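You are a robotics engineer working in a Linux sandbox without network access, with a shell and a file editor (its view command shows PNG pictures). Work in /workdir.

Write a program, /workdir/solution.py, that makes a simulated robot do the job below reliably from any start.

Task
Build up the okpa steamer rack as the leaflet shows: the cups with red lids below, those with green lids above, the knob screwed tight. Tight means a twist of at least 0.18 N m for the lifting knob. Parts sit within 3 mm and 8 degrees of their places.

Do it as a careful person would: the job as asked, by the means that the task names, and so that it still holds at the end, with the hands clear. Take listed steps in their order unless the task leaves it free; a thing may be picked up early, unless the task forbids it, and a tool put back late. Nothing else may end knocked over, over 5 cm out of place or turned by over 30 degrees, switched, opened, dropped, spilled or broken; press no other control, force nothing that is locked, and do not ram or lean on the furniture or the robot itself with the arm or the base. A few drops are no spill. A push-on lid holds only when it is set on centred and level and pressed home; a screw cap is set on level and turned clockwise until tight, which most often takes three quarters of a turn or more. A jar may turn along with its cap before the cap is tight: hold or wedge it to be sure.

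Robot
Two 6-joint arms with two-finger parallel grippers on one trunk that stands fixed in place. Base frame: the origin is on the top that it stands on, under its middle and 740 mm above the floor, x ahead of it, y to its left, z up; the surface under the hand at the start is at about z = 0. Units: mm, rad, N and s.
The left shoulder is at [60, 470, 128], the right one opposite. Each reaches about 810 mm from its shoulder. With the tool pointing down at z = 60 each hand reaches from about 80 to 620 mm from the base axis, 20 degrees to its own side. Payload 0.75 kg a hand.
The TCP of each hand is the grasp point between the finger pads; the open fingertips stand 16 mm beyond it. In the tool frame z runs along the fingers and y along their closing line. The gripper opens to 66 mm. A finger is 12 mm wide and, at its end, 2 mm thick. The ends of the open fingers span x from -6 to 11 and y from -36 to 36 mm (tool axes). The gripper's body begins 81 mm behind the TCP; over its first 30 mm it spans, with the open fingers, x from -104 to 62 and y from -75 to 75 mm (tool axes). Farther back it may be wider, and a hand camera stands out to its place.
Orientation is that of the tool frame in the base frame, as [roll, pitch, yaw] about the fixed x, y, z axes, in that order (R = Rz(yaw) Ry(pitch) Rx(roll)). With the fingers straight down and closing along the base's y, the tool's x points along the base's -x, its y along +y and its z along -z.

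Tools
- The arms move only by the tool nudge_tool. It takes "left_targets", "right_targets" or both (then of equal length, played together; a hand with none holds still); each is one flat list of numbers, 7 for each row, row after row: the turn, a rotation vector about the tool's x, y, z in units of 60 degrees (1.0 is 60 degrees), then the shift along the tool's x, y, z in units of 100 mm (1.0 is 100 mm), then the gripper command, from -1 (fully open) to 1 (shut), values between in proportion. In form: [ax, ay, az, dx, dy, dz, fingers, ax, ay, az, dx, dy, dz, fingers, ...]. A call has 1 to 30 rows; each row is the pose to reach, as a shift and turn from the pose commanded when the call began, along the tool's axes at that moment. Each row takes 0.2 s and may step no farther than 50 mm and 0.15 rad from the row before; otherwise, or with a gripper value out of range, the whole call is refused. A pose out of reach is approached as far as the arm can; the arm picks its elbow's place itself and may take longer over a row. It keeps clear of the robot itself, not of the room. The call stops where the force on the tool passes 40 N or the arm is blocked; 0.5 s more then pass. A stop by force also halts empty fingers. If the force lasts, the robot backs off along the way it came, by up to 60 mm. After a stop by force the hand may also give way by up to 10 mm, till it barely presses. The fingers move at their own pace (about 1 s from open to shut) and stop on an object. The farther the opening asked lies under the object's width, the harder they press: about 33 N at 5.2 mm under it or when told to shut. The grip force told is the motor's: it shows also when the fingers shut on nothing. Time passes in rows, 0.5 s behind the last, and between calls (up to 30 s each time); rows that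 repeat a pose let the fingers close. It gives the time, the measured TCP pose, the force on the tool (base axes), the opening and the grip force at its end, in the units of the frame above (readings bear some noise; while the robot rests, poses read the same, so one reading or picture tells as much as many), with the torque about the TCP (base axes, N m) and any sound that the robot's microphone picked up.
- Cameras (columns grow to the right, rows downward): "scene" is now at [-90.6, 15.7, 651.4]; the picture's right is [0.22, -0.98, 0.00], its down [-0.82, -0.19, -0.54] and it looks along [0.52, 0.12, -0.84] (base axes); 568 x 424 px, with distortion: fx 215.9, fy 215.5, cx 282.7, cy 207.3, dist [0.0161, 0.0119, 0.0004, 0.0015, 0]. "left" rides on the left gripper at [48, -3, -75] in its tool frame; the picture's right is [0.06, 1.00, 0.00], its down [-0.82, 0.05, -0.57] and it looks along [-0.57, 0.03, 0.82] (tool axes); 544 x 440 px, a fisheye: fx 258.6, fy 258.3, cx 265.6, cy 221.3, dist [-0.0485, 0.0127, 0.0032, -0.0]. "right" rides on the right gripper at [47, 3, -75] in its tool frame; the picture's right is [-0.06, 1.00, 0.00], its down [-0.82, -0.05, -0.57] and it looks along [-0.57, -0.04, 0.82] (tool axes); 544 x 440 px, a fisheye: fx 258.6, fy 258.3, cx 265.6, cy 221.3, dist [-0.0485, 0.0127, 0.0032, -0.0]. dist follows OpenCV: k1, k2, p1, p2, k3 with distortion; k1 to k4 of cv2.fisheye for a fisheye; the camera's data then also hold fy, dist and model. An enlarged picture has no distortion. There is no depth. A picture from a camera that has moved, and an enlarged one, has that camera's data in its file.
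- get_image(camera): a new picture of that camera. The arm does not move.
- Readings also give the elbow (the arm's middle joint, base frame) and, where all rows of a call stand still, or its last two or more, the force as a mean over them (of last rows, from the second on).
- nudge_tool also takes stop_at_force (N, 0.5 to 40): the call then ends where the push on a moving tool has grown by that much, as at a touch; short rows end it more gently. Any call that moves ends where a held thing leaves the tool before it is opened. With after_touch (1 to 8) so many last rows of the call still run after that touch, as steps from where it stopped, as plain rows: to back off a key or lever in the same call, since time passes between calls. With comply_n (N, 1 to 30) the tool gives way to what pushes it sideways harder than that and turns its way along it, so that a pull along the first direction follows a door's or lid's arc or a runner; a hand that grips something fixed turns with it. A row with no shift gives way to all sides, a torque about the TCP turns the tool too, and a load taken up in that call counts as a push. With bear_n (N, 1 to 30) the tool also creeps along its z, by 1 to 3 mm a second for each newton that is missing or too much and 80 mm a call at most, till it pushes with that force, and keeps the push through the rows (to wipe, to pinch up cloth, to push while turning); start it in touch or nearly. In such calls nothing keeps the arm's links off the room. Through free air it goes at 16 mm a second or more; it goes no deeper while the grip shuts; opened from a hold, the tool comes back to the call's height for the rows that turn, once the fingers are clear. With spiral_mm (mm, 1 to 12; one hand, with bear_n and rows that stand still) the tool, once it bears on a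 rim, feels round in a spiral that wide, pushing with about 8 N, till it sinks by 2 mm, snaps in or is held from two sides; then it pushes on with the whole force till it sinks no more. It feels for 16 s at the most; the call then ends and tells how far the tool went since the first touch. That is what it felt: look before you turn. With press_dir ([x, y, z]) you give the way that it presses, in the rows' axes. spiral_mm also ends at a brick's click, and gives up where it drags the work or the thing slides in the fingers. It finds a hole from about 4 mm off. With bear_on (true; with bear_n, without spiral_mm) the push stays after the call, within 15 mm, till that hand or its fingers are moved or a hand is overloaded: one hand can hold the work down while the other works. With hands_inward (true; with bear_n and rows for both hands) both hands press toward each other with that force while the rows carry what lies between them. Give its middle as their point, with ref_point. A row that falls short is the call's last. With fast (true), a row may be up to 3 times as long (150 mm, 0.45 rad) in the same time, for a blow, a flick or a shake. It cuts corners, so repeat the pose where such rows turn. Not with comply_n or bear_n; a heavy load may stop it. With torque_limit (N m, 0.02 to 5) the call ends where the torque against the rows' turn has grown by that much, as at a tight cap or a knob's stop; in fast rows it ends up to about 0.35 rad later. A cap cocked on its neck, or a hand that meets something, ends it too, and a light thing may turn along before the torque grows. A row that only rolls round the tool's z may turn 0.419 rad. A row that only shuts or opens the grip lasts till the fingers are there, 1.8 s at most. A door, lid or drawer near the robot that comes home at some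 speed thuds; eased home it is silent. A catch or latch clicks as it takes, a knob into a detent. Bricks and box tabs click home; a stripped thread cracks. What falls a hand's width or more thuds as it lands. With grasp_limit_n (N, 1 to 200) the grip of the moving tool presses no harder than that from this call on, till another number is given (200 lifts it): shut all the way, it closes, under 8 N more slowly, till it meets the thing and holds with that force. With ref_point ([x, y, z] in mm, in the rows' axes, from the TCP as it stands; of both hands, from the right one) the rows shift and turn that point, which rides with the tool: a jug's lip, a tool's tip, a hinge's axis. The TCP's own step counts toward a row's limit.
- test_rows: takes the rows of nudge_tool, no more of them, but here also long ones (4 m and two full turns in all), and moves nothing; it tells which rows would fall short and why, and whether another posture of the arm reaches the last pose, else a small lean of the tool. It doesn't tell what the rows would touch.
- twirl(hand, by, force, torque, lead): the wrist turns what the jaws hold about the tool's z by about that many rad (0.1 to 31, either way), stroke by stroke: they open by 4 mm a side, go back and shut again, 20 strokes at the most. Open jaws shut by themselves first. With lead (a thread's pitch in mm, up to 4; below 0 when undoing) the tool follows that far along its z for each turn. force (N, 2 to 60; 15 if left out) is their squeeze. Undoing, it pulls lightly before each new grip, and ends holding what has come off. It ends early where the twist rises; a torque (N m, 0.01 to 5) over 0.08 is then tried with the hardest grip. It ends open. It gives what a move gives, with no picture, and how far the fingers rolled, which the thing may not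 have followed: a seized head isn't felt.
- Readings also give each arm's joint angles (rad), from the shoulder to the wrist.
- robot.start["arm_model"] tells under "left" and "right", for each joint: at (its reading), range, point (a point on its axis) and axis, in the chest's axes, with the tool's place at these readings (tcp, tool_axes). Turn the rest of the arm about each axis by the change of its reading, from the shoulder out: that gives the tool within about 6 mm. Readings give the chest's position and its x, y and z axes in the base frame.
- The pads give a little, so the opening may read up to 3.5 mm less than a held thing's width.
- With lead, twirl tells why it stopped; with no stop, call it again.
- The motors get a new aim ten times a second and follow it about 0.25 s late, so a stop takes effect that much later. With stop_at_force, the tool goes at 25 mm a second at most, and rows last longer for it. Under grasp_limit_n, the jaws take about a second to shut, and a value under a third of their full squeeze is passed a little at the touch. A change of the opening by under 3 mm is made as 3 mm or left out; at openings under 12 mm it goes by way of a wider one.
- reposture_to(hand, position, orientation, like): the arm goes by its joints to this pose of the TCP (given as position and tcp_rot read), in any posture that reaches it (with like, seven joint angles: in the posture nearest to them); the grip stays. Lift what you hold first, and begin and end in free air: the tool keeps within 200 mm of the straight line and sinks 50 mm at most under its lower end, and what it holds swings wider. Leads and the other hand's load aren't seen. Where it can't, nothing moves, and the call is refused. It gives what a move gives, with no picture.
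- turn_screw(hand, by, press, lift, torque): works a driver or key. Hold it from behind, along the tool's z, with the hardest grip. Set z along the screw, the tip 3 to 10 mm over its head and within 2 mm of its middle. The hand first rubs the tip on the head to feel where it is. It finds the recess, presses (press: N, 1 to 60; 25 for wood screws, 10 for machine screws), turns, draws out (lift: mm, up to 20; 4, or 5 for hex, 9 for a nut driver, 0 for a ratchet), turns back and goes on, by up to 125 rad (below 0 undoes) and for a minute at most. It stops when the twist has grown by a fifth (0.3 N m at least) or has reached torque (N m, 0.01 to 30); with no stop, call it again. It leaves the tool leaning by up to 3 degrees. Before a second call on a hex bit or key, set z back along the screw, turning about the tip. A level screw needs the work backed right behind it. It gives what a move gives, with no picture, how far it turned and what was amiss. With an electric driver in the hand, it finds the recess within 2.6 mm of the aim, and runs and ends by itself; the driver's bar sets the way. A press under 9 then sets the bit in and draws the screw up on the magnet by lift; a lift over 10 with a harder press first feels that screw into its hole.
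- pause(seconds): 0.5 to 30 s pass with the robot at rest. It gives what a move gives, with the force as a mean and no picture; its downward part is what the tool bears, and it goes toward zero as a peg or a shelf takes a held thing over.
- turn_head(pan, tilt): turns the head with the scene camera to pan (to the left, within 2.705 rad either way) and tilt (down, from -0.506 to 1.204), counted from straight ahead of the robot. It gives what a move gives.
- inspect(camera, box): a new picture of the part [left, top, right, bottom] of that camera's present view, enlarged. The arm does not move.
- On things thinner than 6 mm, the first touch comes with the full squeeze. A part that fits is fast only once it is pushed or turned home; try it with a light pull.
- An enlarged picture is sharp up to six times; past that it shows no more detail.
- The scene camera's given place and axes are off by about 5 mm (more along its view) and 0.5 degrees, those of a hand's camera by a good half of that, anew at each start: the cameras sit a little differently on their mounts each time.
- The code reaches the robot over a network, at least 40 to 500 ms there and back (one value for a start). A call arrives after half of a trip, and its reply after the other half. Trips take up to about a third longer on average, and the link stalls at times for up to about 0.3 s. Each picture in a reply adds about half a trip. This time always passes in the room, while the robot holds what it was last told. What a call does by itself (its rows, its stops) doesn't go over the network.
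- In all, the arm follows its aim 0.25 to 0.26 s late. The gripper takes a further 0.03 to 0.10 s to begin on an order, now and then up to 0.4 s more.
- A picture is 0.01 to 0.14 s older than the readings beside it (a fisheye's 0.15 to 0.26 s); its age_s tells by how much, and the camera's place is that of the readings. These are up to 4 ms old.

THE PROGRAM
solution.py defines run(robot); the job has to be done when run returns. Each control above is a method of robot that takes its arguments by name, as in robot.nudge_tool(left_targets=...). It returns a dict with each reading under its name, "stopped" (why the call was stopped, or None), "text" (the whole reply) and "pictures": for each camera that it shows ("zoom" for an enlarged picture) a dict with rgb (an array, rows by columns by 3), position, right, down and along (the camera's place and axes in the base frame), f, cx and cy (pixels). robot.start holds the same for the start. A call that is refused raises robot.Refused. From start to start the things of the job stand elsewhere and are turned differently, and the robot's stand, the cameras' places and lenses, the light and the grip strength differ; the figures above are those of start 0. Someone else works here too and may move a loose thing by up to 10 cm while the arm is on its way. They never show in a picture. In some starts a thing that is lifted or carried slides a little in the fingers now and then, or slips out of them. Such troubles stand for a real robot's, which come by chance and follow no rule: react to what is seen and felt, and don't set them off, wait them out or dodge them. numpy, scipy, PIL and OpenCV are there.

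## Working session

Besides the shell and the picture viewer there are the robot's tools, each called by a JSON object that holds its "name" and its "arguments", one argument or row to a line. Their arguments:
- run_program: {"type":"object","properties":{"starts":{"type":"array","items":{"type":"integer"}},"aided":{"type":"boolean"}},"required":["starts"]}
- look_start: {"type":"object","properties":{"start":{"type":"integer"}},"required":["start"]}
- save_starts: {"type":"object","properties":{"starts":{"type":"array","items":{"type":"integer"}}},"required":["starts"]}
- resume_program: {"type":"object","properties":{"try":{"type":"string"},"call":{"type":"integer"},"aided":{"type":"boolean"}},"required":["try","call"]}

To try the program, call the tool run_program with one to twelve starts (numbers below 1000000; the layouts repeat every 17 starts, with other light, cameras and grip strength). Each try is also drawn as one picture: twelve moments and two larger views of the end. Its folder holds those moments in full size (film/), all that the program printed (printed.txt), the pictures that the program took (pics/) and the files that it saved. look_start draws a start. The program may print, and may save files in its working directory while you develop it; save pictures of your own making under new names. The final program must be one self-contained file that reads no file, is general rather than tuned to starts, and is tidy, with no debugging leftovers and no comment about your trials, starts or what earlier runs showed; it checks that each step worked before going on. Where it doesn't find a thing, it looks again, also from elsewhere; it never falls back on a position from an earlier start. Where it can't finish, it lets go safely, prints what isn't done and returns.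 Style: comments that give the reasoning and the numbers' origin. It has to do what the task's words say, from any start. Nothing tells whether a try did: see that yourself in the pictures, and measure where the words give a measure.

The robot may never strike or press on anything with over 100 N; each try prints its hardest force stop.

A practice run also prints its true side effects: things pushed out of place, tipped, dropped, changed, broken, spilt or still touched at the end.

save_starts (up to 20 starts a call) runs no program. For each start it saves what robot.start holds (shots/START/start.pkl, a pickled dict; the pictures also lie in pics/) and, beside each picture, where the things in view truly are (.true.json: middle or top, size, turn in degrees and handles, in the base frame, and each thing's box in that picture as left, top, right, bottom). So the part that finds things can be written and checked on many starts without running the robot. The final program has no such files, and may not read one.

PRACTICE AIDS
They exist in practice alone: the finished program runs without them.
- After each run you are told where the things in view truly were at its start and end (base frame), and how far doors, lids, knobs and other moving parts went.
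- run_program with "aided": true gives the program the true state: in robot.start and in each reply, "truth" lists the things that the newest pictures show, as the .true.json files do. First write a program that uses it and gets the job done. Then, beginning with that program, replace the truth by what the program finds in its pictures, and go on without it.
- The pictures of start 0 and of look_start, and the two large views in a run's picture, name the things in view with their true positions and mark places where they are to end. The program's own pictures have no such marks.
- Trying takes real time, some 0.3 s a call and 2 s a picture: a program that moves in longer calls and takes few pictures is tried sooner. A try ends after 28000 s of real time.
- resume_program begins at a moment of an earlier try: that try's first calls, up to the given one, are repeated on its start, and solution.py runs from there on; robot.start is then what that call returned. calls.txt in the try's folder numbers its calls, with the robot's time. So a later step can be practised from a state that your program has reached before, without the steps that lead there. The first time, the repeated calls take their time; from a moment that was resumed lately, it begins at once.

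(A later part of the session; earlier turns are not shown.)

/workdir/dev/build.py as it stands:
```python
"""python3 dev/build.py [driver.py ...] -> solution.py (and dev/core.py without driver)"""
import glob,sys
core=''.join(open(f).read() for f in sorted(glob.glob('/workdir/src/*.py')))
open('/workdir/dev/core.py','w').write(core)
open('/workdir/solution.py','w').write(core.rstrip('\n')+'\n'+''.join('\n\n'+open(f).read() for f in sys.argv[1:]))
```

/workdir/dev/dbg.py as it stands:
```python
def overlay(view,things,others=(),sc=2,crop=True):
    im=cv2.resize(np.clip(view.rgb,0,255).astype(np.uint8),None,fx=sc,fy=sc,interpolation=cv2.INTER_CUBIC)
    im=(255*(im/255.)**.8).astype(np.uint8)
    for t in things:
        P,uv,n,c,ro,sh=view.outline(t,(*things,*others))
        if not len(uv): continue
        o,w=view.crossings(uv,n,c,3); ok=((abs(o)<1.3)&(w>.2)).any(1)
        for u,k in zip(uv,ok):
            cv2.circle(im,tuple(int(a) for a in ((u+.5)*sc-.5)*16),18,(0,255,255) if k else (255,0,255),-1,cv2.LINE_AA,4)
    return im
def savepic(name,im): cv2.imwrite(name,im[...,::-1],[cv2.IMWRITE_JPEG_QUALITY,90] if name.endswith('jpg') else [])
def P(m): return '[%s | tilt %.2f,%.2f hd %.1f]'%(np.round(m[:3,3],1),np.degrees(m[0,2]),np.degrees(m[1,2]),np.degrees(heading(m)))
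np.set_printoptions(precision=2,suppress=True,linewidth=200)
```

```bash
cd /workdir && cat src/f_plan.py
```

```text
# ---------------------------------------------------------------- planning

# How a part is held. seats: heights on its axis and how far the TCP stays behind them. leans: of the tool against
# that axis, in degrees. Both have the best first. Then the width read there, the opening to come and go with, and
# the squeeze. The tier needs a lean, so that the rod passes the gripper's body; a lying part needs one, so that it
# can be stood up. The lying sleeve is too thin for the fingers' full depth. Thin cups take a light grip.
Hold = namedtuple('Hold', 'seats leans width opening force')
LEANS = (0, 15, -15, 30, -30, 45, -45, 55, 65, 75, 90)
CUP_HOLD = Hold(((47, 0), (52, 0)), LEANS, 55.5, OPEN, 18)
HOLDS = {'tier': Hold(((22, 0),), (40, 45, 35, 50, 55), 23.1, 46, 200),
         'red cup': CUP_HOLD,
         'green cup': CUP_HOLD,
         'sleeve': Hold(((30, 0), (22, 10)), LEANS, 25.3, 46, 200),
         'knob': Hold(((22, 0), (14, 6)), LEANS, 34, 58, 200)}
Move = namedtuple('Move', 'cost arm thing start grip goals')
SPINS = np.arange(24) * 15 * DEG
LIFT = 85.0             # lifted by this, a part clears the cups that stand on the boards
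EASY = 11               # a move that costs less has a good 5 mm of room, and no joint near its end
REACH = 590.0           # from shoulder to wrist, where 600 is the arm stretched out


def stretch(arm, q):
    return 2 * FOREARM * np.cos((q[..., 2] + arm.errors[2] - ELBOW_SET) / 2)


def clearance(pieces, obstacles, floor):
    """For pieces at many poses, the least distance to the floor and the obstacles, up to 30 mm.

    Only fingers and parts are placed to the millimetre; all else counts as 5 mm thicker.
    """
    least = np.full(len(pieces[0].pose), 30.0)
    for piece in pieces:
        skin = piece.shape.skin
        slack = 0 if piece.kind or piece.shape in FINGER else 5
        middle = place(piece.pose, skin.mean(0, keepdims=True))[:, 0]
        bound = norm(skin - skin.mean(0), axis=1).max() + slack
        least = np.minimum(least, (piece.pose[:, 2, :3] @ skin.T).min(1) + piece.pose[:, 2, 3] - floor - slack)
        for obstacle in obstacles:
            near = (obstacle.distance(middle) - bound < least) & (least > 0)
            if near.any():
                points = place(inv(obstacle.pose) @ piece.pose[near], skin)
                least[near] = np.minimum(least[near], obstacle.shape.distance(points).min(1) - slack)
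    return least


def grips_for(kind):
    """The tool's poses in a part's frame, by hold and by spin about the part's axis; and what each hold costs."""
    hold = HOLDS[kind]
    holds = list(itertools.product(enumerate(hold.seats), enumerate(hold.leans)))
    grips = np.array([pose(height * Z) @ about(Y, -lean * DEG) @ DOWN @ pose(-back * Z)
                      for (_, (height, back)), (_, lean) in holds])
    return about(Z, SPINS) @ grips[:, None], np.array([2 * i + .3 * j + 2 * (lean > 60) for (i, _), (j, lean) in holds])


def off_rod(room, at):
    return norm((at - room.rack[0].pose)[:2, 3])


def on_rod(room, at):
    return off_rod(room, at) < 20


def rise_for(room, at):
    """How far a part goes straight up from that pose, or down to it: clear of the stud if it is on the rod."""
    return room.rack[0].pose[2, 3] + STUD_TOP + 22 - at[2, 3] if on_rod(room, at) else LIFT


def hand_costs(room, arm, thing, at, grips, least=3, extra=()):
    """What each grip costs with the part at that pose, the straight way up from it included; and its readings."""
    tools = at @ grips
    lowest = 6 * (20 < off_rod(room, at) < 65)      # by a cup's hole, the fingertips may come down on the plate
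    q = arm.joints(np.array([lifted(tools, height) for height in np.linspace(lowest, rise_for(room, at), 5)]))
    spare = np.minimum(q - JOINT_RANGE[0], JOINT_RANGE[1] - q).min((0, -1))
    far = stretch(arm, q).max(0)
    bend = q[..., 4].min(0)     # a straight wrist whirls round at the smallest correction
    # The fingers must close about level, to pass down either side of the part.
    fine = (spare > .2) & (far < REACH) & (bend > .25) & (abs(tools[..., 2, 1]) < .1)
    fingers, body = np.full((2, *fine.shape), -np.inf)
    if fine.any():
        floor = min(place(at, thing.shape.skin)[:, 2].min(), BOARD)
        pieces = arm.pieces(q[:, fine].reshape(-1, 6), HOLDS[thing.kind].opening)
        others = [other for other in (*room.things, *FIXTURES, *extra) if other is not thing]
        fingers[fine], body[fine] = (clearance(some, others, floor).reshape(5, -1).min(0) for some in (pieces[:4], pieces[4:]))
    cost = (30 * np.exp(-fingers / 2.3) + 12 * np.exp(-body / 6)
            + 3 * ramp(far, 535, REACH) + 2 * ramp(-bend, -.7, -.25) + ramp(-spare, -.6, -.2))
    return np.where(np.minimum(fingers, body) > least, cost, np.inf), np.nan_to_num(q[0])


def may_spin(room, thing, goal, angles):
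    """By which angles a part may end up spun against its goal: any, but for a tier's square hole on the rod."""
    return (abs(wrap(angles, np.pi / 2)) < .01) | (thing.kind != 'tier' or not on_rod(room, goal))


def framings(thing, at):
    """Poses that are the same to a part as at. A round one is spun till its y is level, as the fingers must close."""
    if thing.kind == 'tier':
        return [at]
    ends = [at, at @ pose(SLEEVE * Z, np.pi * X)] if thing.kind == 'sleeve' else [at]       # either end may be its top
    return [m @ about(Z, np.arctan2(-m[2, 1], -m[2, 0])) for m in ends if len(ends) == 1 or m[2, 2] > -.5]


def plan_moves(room, thing, start, goals, whim=0):
    """The ways to take a part from start to each of the goals, the best first. whim shuffles the choice of grips."""
    grips, hold_costs = grips_for(thing.kind)
    moves = []
    for arm, start in itertools.product(room.arms, framings(thing, start)):
        take, q_take = hand_costs(room, arm, thing, start, grips)
        take += hold_costs[:, None] + whim * np.random.default_rng(whim).random(take.shape)
        holds = np.isfinite(take).any(1)
        for goal in goals if holds.any() else ():
            put, q_put = hand_costs(room, arm, thing, goal, grips[holds])
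            swing = abs(q_put[:, :, None] - q_take[holds, None]).sum(-1)
            cost = put[:, :, None] + take[holds, None] + .3 * swing
            cost[:, ~may_spin(room, thing, goal, SPINS[:, None] - SPINS)] = np.inf
            hold, _, spin = np.unravel_index(cost.argmin(), cost.shape)
            if np.isfinite(cost.min()):
                moves.append(Move(cost.min(), arm, thing, start, grips[holds][hold, spin], [goal]))
    return sorted(moves, key=lambda move: move.cost)


def rests(room, thing, lying=False):
    """Poses for setting a part down on the bare table: upright, or else lying in all directions."""
    ways = [way for way in ways_to_lie(thing.kind) if (0 < way[0] < np.pi if lying else way[0] == 0)]
    spots = room.free_spots()[:5 if lying else 14] if thing.kind != 'tier' else []
    return [pose((*spot, 0)) @ resting(thing.shape, *way) for spot in spots for way in ways[::3]]


def plan_aside(room, thing, onward, limit, whim):
    """A move of a part to the bare table, from where it can go on to one of the poses onward; or None."""
    for lying in (False, True):
        for move in plan_moves(room, thing, thing.pose, rests(room, thing, lying), whim):
            if move.cost < limit and any(on.cost < limit for on in plan_moves(room, thing, move.goals[0], onward)):
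                return move
    return None


def hemmed_in(room):
    """The parts beside the rack that would be much harder to take once the next tier and its cups are on."""
    tier = room.places()[0]
    ghost = column(*tier[:2, 3], 0, tier[2, 3] + 25, SHAPES['tier'].radius)
    for thing in room.loose_parts():
        if thing.kind != 'tier' and ghost.distance(thing.middle)[0] < 110:
            grips, hold_costs = grips_for(thing.kind)
            now, later = (min((hand_costs(room, arm, thing, start, grips, extra=extra)[0] + hold_costs[:, None]).min()
                              for arm in room.arms for start in framings(thing, thing.pose)) for extra in ([], [ghost]))
            if later > now + 5:
                yield thing


def plan_next(room, whim):
    """The next move: a part straight to its place, or to where it is easier to take, or a part out of the way."""
    places, parts = room.places(), room.loose_parts(room.next_kind())
    direct = [move._replace(goals=places) for thing in parts for move in plan_moves(room, thing, thing.pose, places, whim)]
    neighbours = [other for other in room.loose_parts()
                  if any(other is not thing and other.distance(thing.skin).min() < 30 for thing in parts)]

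    def aside(things, limit):
        return (plan_aside(room, thing, rests(room, thing)[:3], limit, whim) for thing in things)

    def choices():
        if room.next_kind() == 'tier':
            yield from aside(hemmed_in(room), np.inf)
        for limit in (EASY + whim, np.inf):
            yield min((move for move in direct if move.cost < limit), key=lambda move: move.cost, default=None)
            yield from (plan_aside(room, thing, places, limit, whim) for thing in parts)
            yield from aside(neighbours, limit)
        yield from aside(parts, np.inf)

    for move in choices():
        if move:
            return move
    raise Trouble(f'no grip takes the {room.next_kind()} anywhere')


def plan_put(room, arm, goals):
    """The best end pose for the part that the arm holds, as it sits in the fingers now; or None."""
    options = []
    for goal in goals:
        cost, q = hand_costs(room, arm, arm.load, goal, about(Z, SPINS) @ arm.grip, least=.1)
        cost = np.where(may_spin(room, arm.load, goal, SPINS), cost + .3 * abs(q - arm.q).sum(1), np.inf)
        options.append((cost.min(), goal @ about(Z, SPINS[cost.argmin()])))
    cost, goal = min(options, key=lambda option: option[0], default=(np.inf, None))
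    return goal if np.isfinite(cost) else None


def way_to(room, arm, q):
    """The room to spare on the best way from here to q, and its readings. Where need be, it bulges up and in."""
    obstacles = [thing for thing in room.things if thing is not arm.load] + FIXTURES
    ways = []
    for lift, tuck in [(0, 0)] + list(itertools.product((4, 8, 13, 20, 30), (0, .8, 1.6))):
        bulge = lift * DEG * np.array([0, -1, tuck, 0, 0, 0])
        path = np.vstack([arm.q, arm.arc(q, bulge, stride=12)])
        pieces = arm.pieces(path, max(arm.width, arm.opening))
        if arm.load:
            pieces.append(Thing(arm.load.shape, arm.tool(path) @ inv(arm.grip), arm.load.kind))
        # The floor is at the cups' height: one may have been moved under the way unseen.
        free = clearance(pieces, obstacles, BOARD + 51)
        # The way needs 20 mm, except near an end that has less itself.
        steps = np.arange(len(path))
        spare = (free - np.minimum(np.minimum(free[0] + 2 * steps, max(free[-1], 3) + 2 * steps[::-1]) - 3, 20)).min()
        ways.append((spare, bulge))
        if spare >= 0:
            break
    spare, bulge = max(ways, key=lambda way: way[0])
    return spare, arm.arc(q, bulge)
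```

```bash
cd /workdir && cat src/g_job.py; cat dev/rec.py
```

```text
# --------------------------------------------------------------------- job

# Postures for Arm.posture. Parked, a hand hides none of the table from the scene camera.
# The lookouts pass over all the parts, and move every joint well, so that its zero can be told from the others'.
PARK = (0, 270, 260, 0, 0)
LOOKOUTS = [(10, 300, 230, 0, 0), (5, 380, 190, 10, 80), (30, 330, 220, -10, -90), (55, 420, 240, 15, -100),
            (60, 450, 230, 35, 0), (62, 440, 235, 0, 110), (80, 280, 210, -5, 50), (20, 350, 190, 30, 0),
            (45, 480, 240, 20, 0)]
PITCH = 1.0     # of the stud's thread
STROKE = 4.8    # leaves the wrist, which turns 6.1 in all, room for the last twist
SNUG = .12      # the twist that shows the knob to be down; it runs down its thread with less than 0.1
TWIST = .35     # well over the 0.18 asked, as friction blurs the reading; and under the 0.5 that the rack stands unheld


def parked(arm, q):
    return abs(q - arm.posture(*PARK)).max() < .1


class Job:
    def __init__(self, robot):
        self.robot, self.room = robot, Room(robot)
        self.setbacks = 0       # since the rack last grew
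        self.tight = False

    def travel(self, arm, q):
        """Takes an arm through the air to q, with the other one out of its way. A tight way goes by the parking place."""
        if not parked(arm, q):
            for other in self.room.arms:
                if other is not arm:
                    self.park(other)
            if len(arm.sightings) >= 5:
                self.room.check_rack()
        arm.rise()
        spare, way = way_to(self.room, arm, q)
        if spare < 0 and not parked(arm, q):
            self.park(arm)
            spare, way = way_to(self.room, arm, q)
        if spare < -10:
            raise Trouble(f'there is no free way for the {arm.name} arm')
        arm.hover = None
        arm.follow(way, rest=3)
        arm.hover = arm.tool(q)

    def park(self, arm):
        if not parked(arm, arm.q):
            self.travel(arm, arm.posture(*PARK))

    def tour(self, arm, wanted):
        """Looks round with a hand's camera, till the arm is calibrated and no wanted part is missing."""
        room = self.room
        for lookout in LOOKOUTS:
            if len(arm.sightings) >= 7 and not set(wanted) & set(room.missing()):
                break
            if way_to(room, arm, arm.posture(*lookout))[0] < 0:
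                continue
            self.travel(arm, arm.posture(*lookout))
            view = room.hand_view(arm)
            covariance = locate(view, [thing for thing in room.things if thing.shape.radius > 20])
            if covariance is not None:
                arm.learn(view.pose, covariance)
                room.search(plan_view([view]), [view])
        if not parked(arm, arm.q):
            self.park(arm)
            room.survey()       # the tour took a while

    def look_over(self):
        """Finds out how things stand: at the start, and after anything went wrong."""
        room = self.room
        for arm in sorted(room.arms, key=lambda arm: -abs(arm.q - arm.posture(*PARK)).max()):
            arm.note(self.robot.pause(seconds=1))       # fingers that lost their part have shut by now
            if arm.load and arm.width < HOLDS[arm.load.kind].width - 6:
                room.things.remove(arm.load)
                arm.load = None
            if not arm.load and arm.opening == 0:
                arm.jaws(min(arm.width + 20, OPEN))
            self.park(arm)
        room.survey()
        if not room.rack:
            raise Trouble('the stand is not to be seen')
        if not any(arm.sightings for arm in room.arms):
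            room.set_level()
        for arm in room.arms:
            if not any(arm.load for arm in room.arms):
                self.tour(arm, [room.next_kind()] if len(room.rack) > 1 else PARTS)
            if len(arm.sightings) < 5:
                raise Trouble(f'the {arm.name} hand has not seen enough to be calibrated')
        for thing in room.loose_parts():
            room.accept(thing)

    def take(self, move):
        room, arm, thing, hold = self.room, move.arm, move.thing, HOLDS[move.thing.kind]
        thing.pose = thing.origin = move.start
        arm.opening = hold.opening
        self.travel(arm, arm.joints(lifted(thing.pose @ move.grip, rise_for(room, thing.pose))))
        for height, doubt in ((32, 3), (0, .7)):
            drift = room.look(arm, thing, doubt)
            if thing.support < THERE:
                room.things.remove(thing)
                arm.rise()
                view = room.hand_view(arm)      # it may have gone where the rack hides it from the scene camera
                room.search(plan_view([view]), [view])
                raise Trouble(f'the {thing.kind} is no longer where it was')
            goal = lifted(drift @ thing.pose @ move.grip, height)
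            arm.follow(arm.line(goal, 12))
        arm.trim(goal, 1.5)
        arm.jaws(0, hold.force)
        if abs(arm.width - hold.width) > 4:
            raise Trouble(f'the fingers closed to {arm.width:.0f} mm on the {thing.kind}')
        arm.load, arm.grip = thing, move.grip
        arm.rise()
        room.look(arm, thing, 2)

    def sight(self, arm):
        """Measures the load against the rack; returns the stand's pose."""
        room = self.room
        room.look(arm, arm.load, rack=True)
        if not room.rack_shows() or arm.load.support < .55:     # the fingers shade it
            raise Trouble(f'the rack or the {arm.load.kind} over it is not where it was')
        return room.rack[0].pose

    def thread(self, arm, seat, narrows, through):
        """Gets the load over the stud, by dips. It must be truest at the height narrows, and get below through."""
        def height():
            return (inv(self.room.rack[0].pose) @ arm.load.pose)[2, 3]

        entry = lifted(seat, narrows - seat[2, 3])
        arm.follow(arm.arc(arm.dipped(arm.joints(self.sight(arm) @ entry @ arm.grip), narrows - STUD_TOP - 21), stride=5))
        arm.dip(7)      # this takes up the shoulder's play, which shakes the other joints loose
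        for _ in range(3):
            if arm.trim(self.sight(arm) @ entry @ arm.grip, .8):
                break
        # Where it catches, it is slid about under the dip's light push: 8 mm press with some 12 N.
        for x, y, turn in ((0, 0, 0), (0, 0, 0), (1.5, 0, 3), (-1.5, 0, -3), (0, 1.5, 3), (0, -1.5, -3)):
            aim = pose((x, y, 0), (0, 0, turn * DEG)) @ entry @ arm.grip
            while height() > through:
                arm.trim(self.room.rack[0].pose @ aim, .8)
                if arm.dip(8) < 2.5:
                    break
            if height() <= through:
                return
            self.sight(arm)
        raise Trouble(f'the {arm.load.kind} does not go onto the rod')

    def let_down(self, arm, goal):
        """Lowers the load till it rests, lets go and rises."""
        thing = arm.load
        for _ in range(3):
            arm.follow(arm.line(lifted(goal, -2) @ arm.grip, 6))
            if (thing.pose - goal)[2, 3] < 1.5:
                break
        arm.load = None
        arm.jaws(HOLDS[thing.kind].opening)
        thing.pose = goal
        arm.rise()

    def put_in(self, arm, goal):
        """Puts the load into its place in the rack."""
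        room, thing = self.room, arm.load
        seat = inv(room.rack[0].pose) @ goal
        self.travel(arm, arm.joints(lifted(goal, rise_for(room, goal)) @ arm.grip))
        if thing.kind == 'knob':
            self.thread(arm, seat, STUD_TOP, THREAD_TOP + 4)
        elif on_rod(room, goal):
            self.thread(arm, seat, ROD_TOP, SQUARE_TOP - 3)
        else:
            arm.follow(arm.line(self.sight(arm) @ lifted(seat, CUP_SHOULDER + 12) @ arm.grip, 12))
            arm.trim(self.sight(arm) @ lifted(seat, CUP_SHOULDER + 12) @ arm.grip, 2)
        self.let_down(arm, room.rack[0].pose @ seat)
        room.look(arm, thing, 1, rack=True)
        if not room.accept(thing):
            raise Trouble(f'the {thing.kind} does not sit in its place')
        self.setbacks = 0

    def put_down(self, arm, goals=()):
        """Sets the load down outside the rack: at one of the goals, or else wherever it can."""
        room, thing = self.room, arm.load
        goal = plan_put(room, arm, goals)
        if goal is None:
            goal = plan_put(room, arm, [thing.origin, *rests(room, thing), *rests(room, thing, lying=True)])
        if goal is None:
            raise Trouble(f'there is no place to set the {thing.kind} down')
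        self.travel(arm, arm.joints(lifted(goal, rise_for(room, goal)) @ arm.grip))
        room.look(arm, thing)
        self.let_down(arm, goal)
        room.look(arm, thing, 2)
        if thing.support < THERE:
            raise Trouble(f'the {thing.kind} did not stay where it was set down')

    def add_part(self):
        """Moves one part: into the rack if it can."""
        room = self.room
        arm, goals = next((arm for arm in room.arms if arm.load), None), room.places()
        if arm is None:
            if not room.loose_parts(room.next_kind()):
                room.settle_for(room.next_kind())
            move = plan_next(room, self.setbacks)
            self.take(move)
            arm, goals = move.arm, move.goals
        elif self.setbacks % 2 == 0:        # a second failure with this grip: the part is better taken anew
            return self.put_down(arm)
        goal = plan_put(room, arm, room.places()) if arm.load.kind == room.next_kind() else None
        if goal is None:
            self.put_down(arm, goals)
        else:
            self.put_in(arm, goal)

    def straddle(self, arm):
        """Sets the open fingers round the knob, along its axis. They lean only as far as the reach demands."""
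        room = self.room

        def tool(height, lean):
            at = place(room.rack[-1].pose, (ROD_TOP + 24 + height - room.rack[-1].seat[2, 3]) * Z)[0]
            x, y, _ = at - arm.foot[:3, 3]
            return pose(at, np.arctan2(y, x) * Z) @ about(Y, -lean * DEG) @ DOWN

        leans = [lean for lean in range(0, 12, 2) if stretch(arm, arm.joints(tool(0, lean))) < REACH]
        if not leans:
            raise Trouble('the knob is too far off to be turned')
        arm.opening = HOLDS['knob'].opening
        self.travel(arm, arm.joints(tool(45, leans[0] + 10)))
        for height in (18, 0):
            drift = room.look(arm, rack=True)
            if not room.rack_shows():
                raise Trouble('the rack is not where it was')
            goal = drift @ tool(height, leans[0] + height / 4.5)
            arm.follow(arm.line(goal, 6))
        arm.trim(goal, 1)

    def stroke(self, arm, angle):
        """Grips the knob anew and turns it, clockwise if angle is positive. Tells whether it met resistance."""
        knob = self.room.rack[-1]
        arm.jaws(48)
        arm.roll(-angle / 2 - arm.q[5])
        arm.jaws(0, 15 if angle > 0 else 200)
        before = arm.q[5]
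        resists = arm.roll(angle, .2, torque_limit=SNUG if angle > 0 else 2 * TWIST)
        knob.seat[2, 3] = np.clip(knob.seat[2, 3] - PITCH * (arm.q[5] - before) / (2 * np.pi), ROD_TOP, THREAD_TOP)
        return resists

    def knob_is_down(self, arm):
        room, knob = self.room, self.room.rack[-1]
        room.look(arm, rack=True)
        knob.seat[2, 3] = (inv(room.rack[0].pose) @ knob.pose)[2, 3]
        return room.rack_shows() and knob.seat[2, 3] < ROD_TOP + 1.5

    def tighten(self):
        """Runs the knob down its six turns, sees that it bears on the hub, and only then twists it hard."""
        room = self.room
        arm = min(room.arms, key=lambda arm: norm((room.rack[0].pose - arm.foot)[:2, 3]))
        self.straddle(arm)
        if not any(self.stroke(arm, STROKE) and self.knob_is_down(arm) for _ in range(12)):
            for _ in range(int((THREAD_TOP - room.rack[-1].seat[2, 3]) / PITCH * 2 * np.pi / STROKE) + 1):
                self.stroke(arm, -STROKE)       # it may have started askew; undone, it settles on the stud anew
            raise Trouble('the knob does not run down')
        arm.jaws(0)
        twisted = arm.roll(.5, .03, torque_limit=TWIST - .03 * min(self.setbacks, 4))
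        arm.jaws(48)
        arm.roll(-arm.q[5])
        if not twisted:
            raise Trouble('the knob, the rack or the grip gave way before the twist was reached')
        self.tight = True
        self.park(arm)
        room.check_rack()

    def work(self):
        unsure = True
        for _ in range(60):     # 13 steps, and a good allowance for detours and second tries
            try:
                if unsure:
                    self.look_over()
                    unsure = False
                if self.room.next_kind():
                    self.add_part()
                elif not self.tight:
                    self.tighten()
                else:
                    return
            except (Trouble, self.robot.Refused) as trouble:
                print(f'Looking again: {trouble}.')
                unsure = True
                self.setbacks += 1
                if self.setbacks > 8:
                    return

    def leave(self):
        """Lets go safely and takes the hands clear."""
        for arm in self.room.arms:
            try:
                if arm.load:
                    self.put_down(arm)
                self.park(arm)
            except (Trouble, self.robot.Refused) as trouble:
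                print(f'The {arm.name} hand could not be cleared: {trouble}.')


def run(robot):
    job = Job(robot)
    job.work()
    job.leave()
    left = ORDER[max(len(job.room.rack) - 1, 0):] + ['tightening the knob'] * (not job.tight)
    print('Not done: ' + ', '.join(left) + '.' if left else 'The rack is built and its knob is tight.')
# ---- development only: recorder, checkpoints, overlays
import pickle, time, os, io
LOG=[]
SAY=[]
def say(*a):
    SAY.append('[%d] '%len(LOG)+' '.join(map(str,a)))
    if 'End' in globals(): print(SAY[-1])
def finish():
    pickle.dump(LOG,open('log.pkl','wb')); open('say.txt','w').write('\n'.join(SAY)+'\n')
class Recorder:
    def __init__(s,robot): s.r=robot; s.start=robot.start; s.Refused=robot.Refused; s.truth=robot.start.get('truth'); pickle.dump(dict(robot.start,pictures={k:{a:b for a,b in p.items() if a!='rgb'} for k,p in robot.start['pictures'].items()}),open('start.pkl','wb'))
    def __getattr__(s,name):
        f=getattr(s.r,name)
        def call(**kw):
            r=f(**kw); small=dict(r); small['pictures']={k:{a:b for a,b in p.items() if a!='rgb'} for k,p in r.get('pictures',{}).items()}
            LOG.append((name,kw,small))
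            if r.get('truth'): s.truth=r['truth']
            if r.get('sound'): say('SOUND',r['sound'])
            if r.get('stopped') and 'torque grew' not in r['stopped']: say('STOP',name,r['stopped'])
            return r
        return call
_blocks=FINGER+[b for _,b in BODY]
class _P(pickle.Pickler):
    def persistent_id(s,o):
        if isinstance(o,Recorder): return 'robot'
        if isinstance(o,Shape):
            for k,v in SHAPES.items():
                if v is o: return k
        if isinstance(o,type) and o.__name__ in('Job','Room','Arm','Thing','View','Block'): return 'class '+o.__name__
class _U(pickle.Unpickler):
    def persistent_load(s,i): return s.robot if i=='robot' else globals().get('_'+i[6:],globals()[i[6:]]) if i.startswith('class ') else SHAPES[i]
def checkpoint(job,tag=''):
    with open('cp_%03d%s.pkl'%(len(LOG),tag),'wb') as f: _P(f).dump(job)
def restore(path,robot):
    u=_U(open(path,'rb')); u.robot=robot; return u.load()
_fit=fit; LAST={}
def fit(views,things,freedoms,others=(),span=8):
    LAST.update(views=views,things=things,others=others); return _fit(views,things,freedoms,others,span)
_look=Room.look
def look(self,arm,part=None,*a,**k):
    r0=self.rack[0].pose; p0=part.pose if part else None; g0=arm.grip
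    d=_look(self,arm,part,*a,**k)
    ims=[overlay(v,self.rack*k.get('rack',0)+([part] if part else []),LAST['others'],1) for v in LAST['views']]
    H=max(i.shape[0] for i in ims); savepic('look_%03d.jpg'%len(LOG),np.hstack([np.pad(i,((0,H-i.shape[0]),(0,0),(0,0))) for i in ims]))
    if VERBOSE:
        g=gap(arm.tool(),inv(d)@arm.tool()); o='look %s drift %s %s'%(arm.name[0],g[:3].round(1),(g[3:]/DEG).round(1))
        if k.get('rack'): g=gap(r0,self.rack[0].pose); o+=' | stand %.2f by %s %s'%(sum(t.support*t.shown for t in self.rack)/sum(t.shown for t in self.rack),g[:3].round(1),(g[3:]/DEG).round(1))
        if part and part is arm.load: g=gap(np.eye(4),inv(arm.grip)@g0); o+=' | load %.2f by %s %s'%(arm.load.support,g[:3].round(1),(g[3:]/DEG).round(1))
        elif part: g=gap(p0,part.pose); o+=' | %s %.2f by %s %s'%(part.kind,part.support,g[:3].round(1),(g[3:]/DEG).round(1))
        elif self.rack[-1].kind=='knob': o+=' | knob %.2f %s'%(self.rack[-1].support,P(inv(self.rack[0].pose)@self.rack[-1].pose))
        say(o)
    return d
Room.look=look
_follow=Arm.follow
def follow(self,path,*a,**k):
    _follow(self,path,*a,**k)
    if VERBOSE>1:
        g=gap(self.tool(path[-1]),self.tool()); say('move',self.name[0],len(path),'z %.1f'%self.tool()[2,3],'miss',g[:3].round(1),(g[3:]/DEG).round(1),'F',self.reply[self.name+'_ft_force'],'w',self.width,self.reply[self.name+'_grip_force'])
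Arm.follow=follow
VERBOSE=1
def sounds():
    for i,(n,k,r) in enumerate(LOG):
        if r.get('sound') or r.get('sounds'): print('sound',i+1,r.get('sound') or r.get('sounds'))
_dip=Arm.dip
def dip(self,d):
    r=_dip(self,d)
    if VERBOSE and self.load: say('dip %.0f -> %.1f'%(d,r),P(inv(JOB[0].room.rack[0].pose)@self.load.pose),self.reply[self.name+'_ft_force'])
    return r
Arm.dip=dip
JOB=[]
_accept=Room.accept
def accept(self,thing):
    if thing.kind==self.next_kind():
        off=min((inv(g)@thing.pose for g in self.places()),key=lambda m:norm(m[:3,3]))
        if norm(off[:3,3])<60: say('ACCEPT?',thing.kind,'%.2f'%thing.support,P(off))
    return _accept(self,thing)
Room.accept=accept
_trim=Arm.trim
def trim(self,goal,within):
    n=len(LOG); f=lambda:(lambda g:'%s %s'%(g[:2].round(1),(g[3:]/DEG).round(1)))(gap(self.tool(self.dipped(self.q,(self.tool()-goal)[2,3])),goal))
    a=f(); r=_trim(self,goal,within)
    if VERBOSE and len(LOG)>n: say('trim',len(LOG)-n,a,'->',f())
    return r
Arm.trim=trim
_roll=Arm.roll
def roll(self,angle,*a,**k):
    q=self.q; r=_roll(self,angle,*a,**k)
    if k: say('roll %.1f went %.2f'%(angle,self.q[5]-q[5]),k,r,P(self.tool()),self.width,self.reply[self.name+'_ft_force'],[(x['centre'],x['yaw']) for x in self.reply.get('truth') or [] if 'knob' in x['name'] or 'stand' in x['name']])
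    return r
Arm.roll=roll
```

```bash
cd /workdir && python3 dev/build.py dev/dbg.py dev/rec.py dev/x8.py && python3 -c "import ast;ast.parse(open('solution.py').read())" && wc -l solution.py
```

```text
1746 solution.py
```

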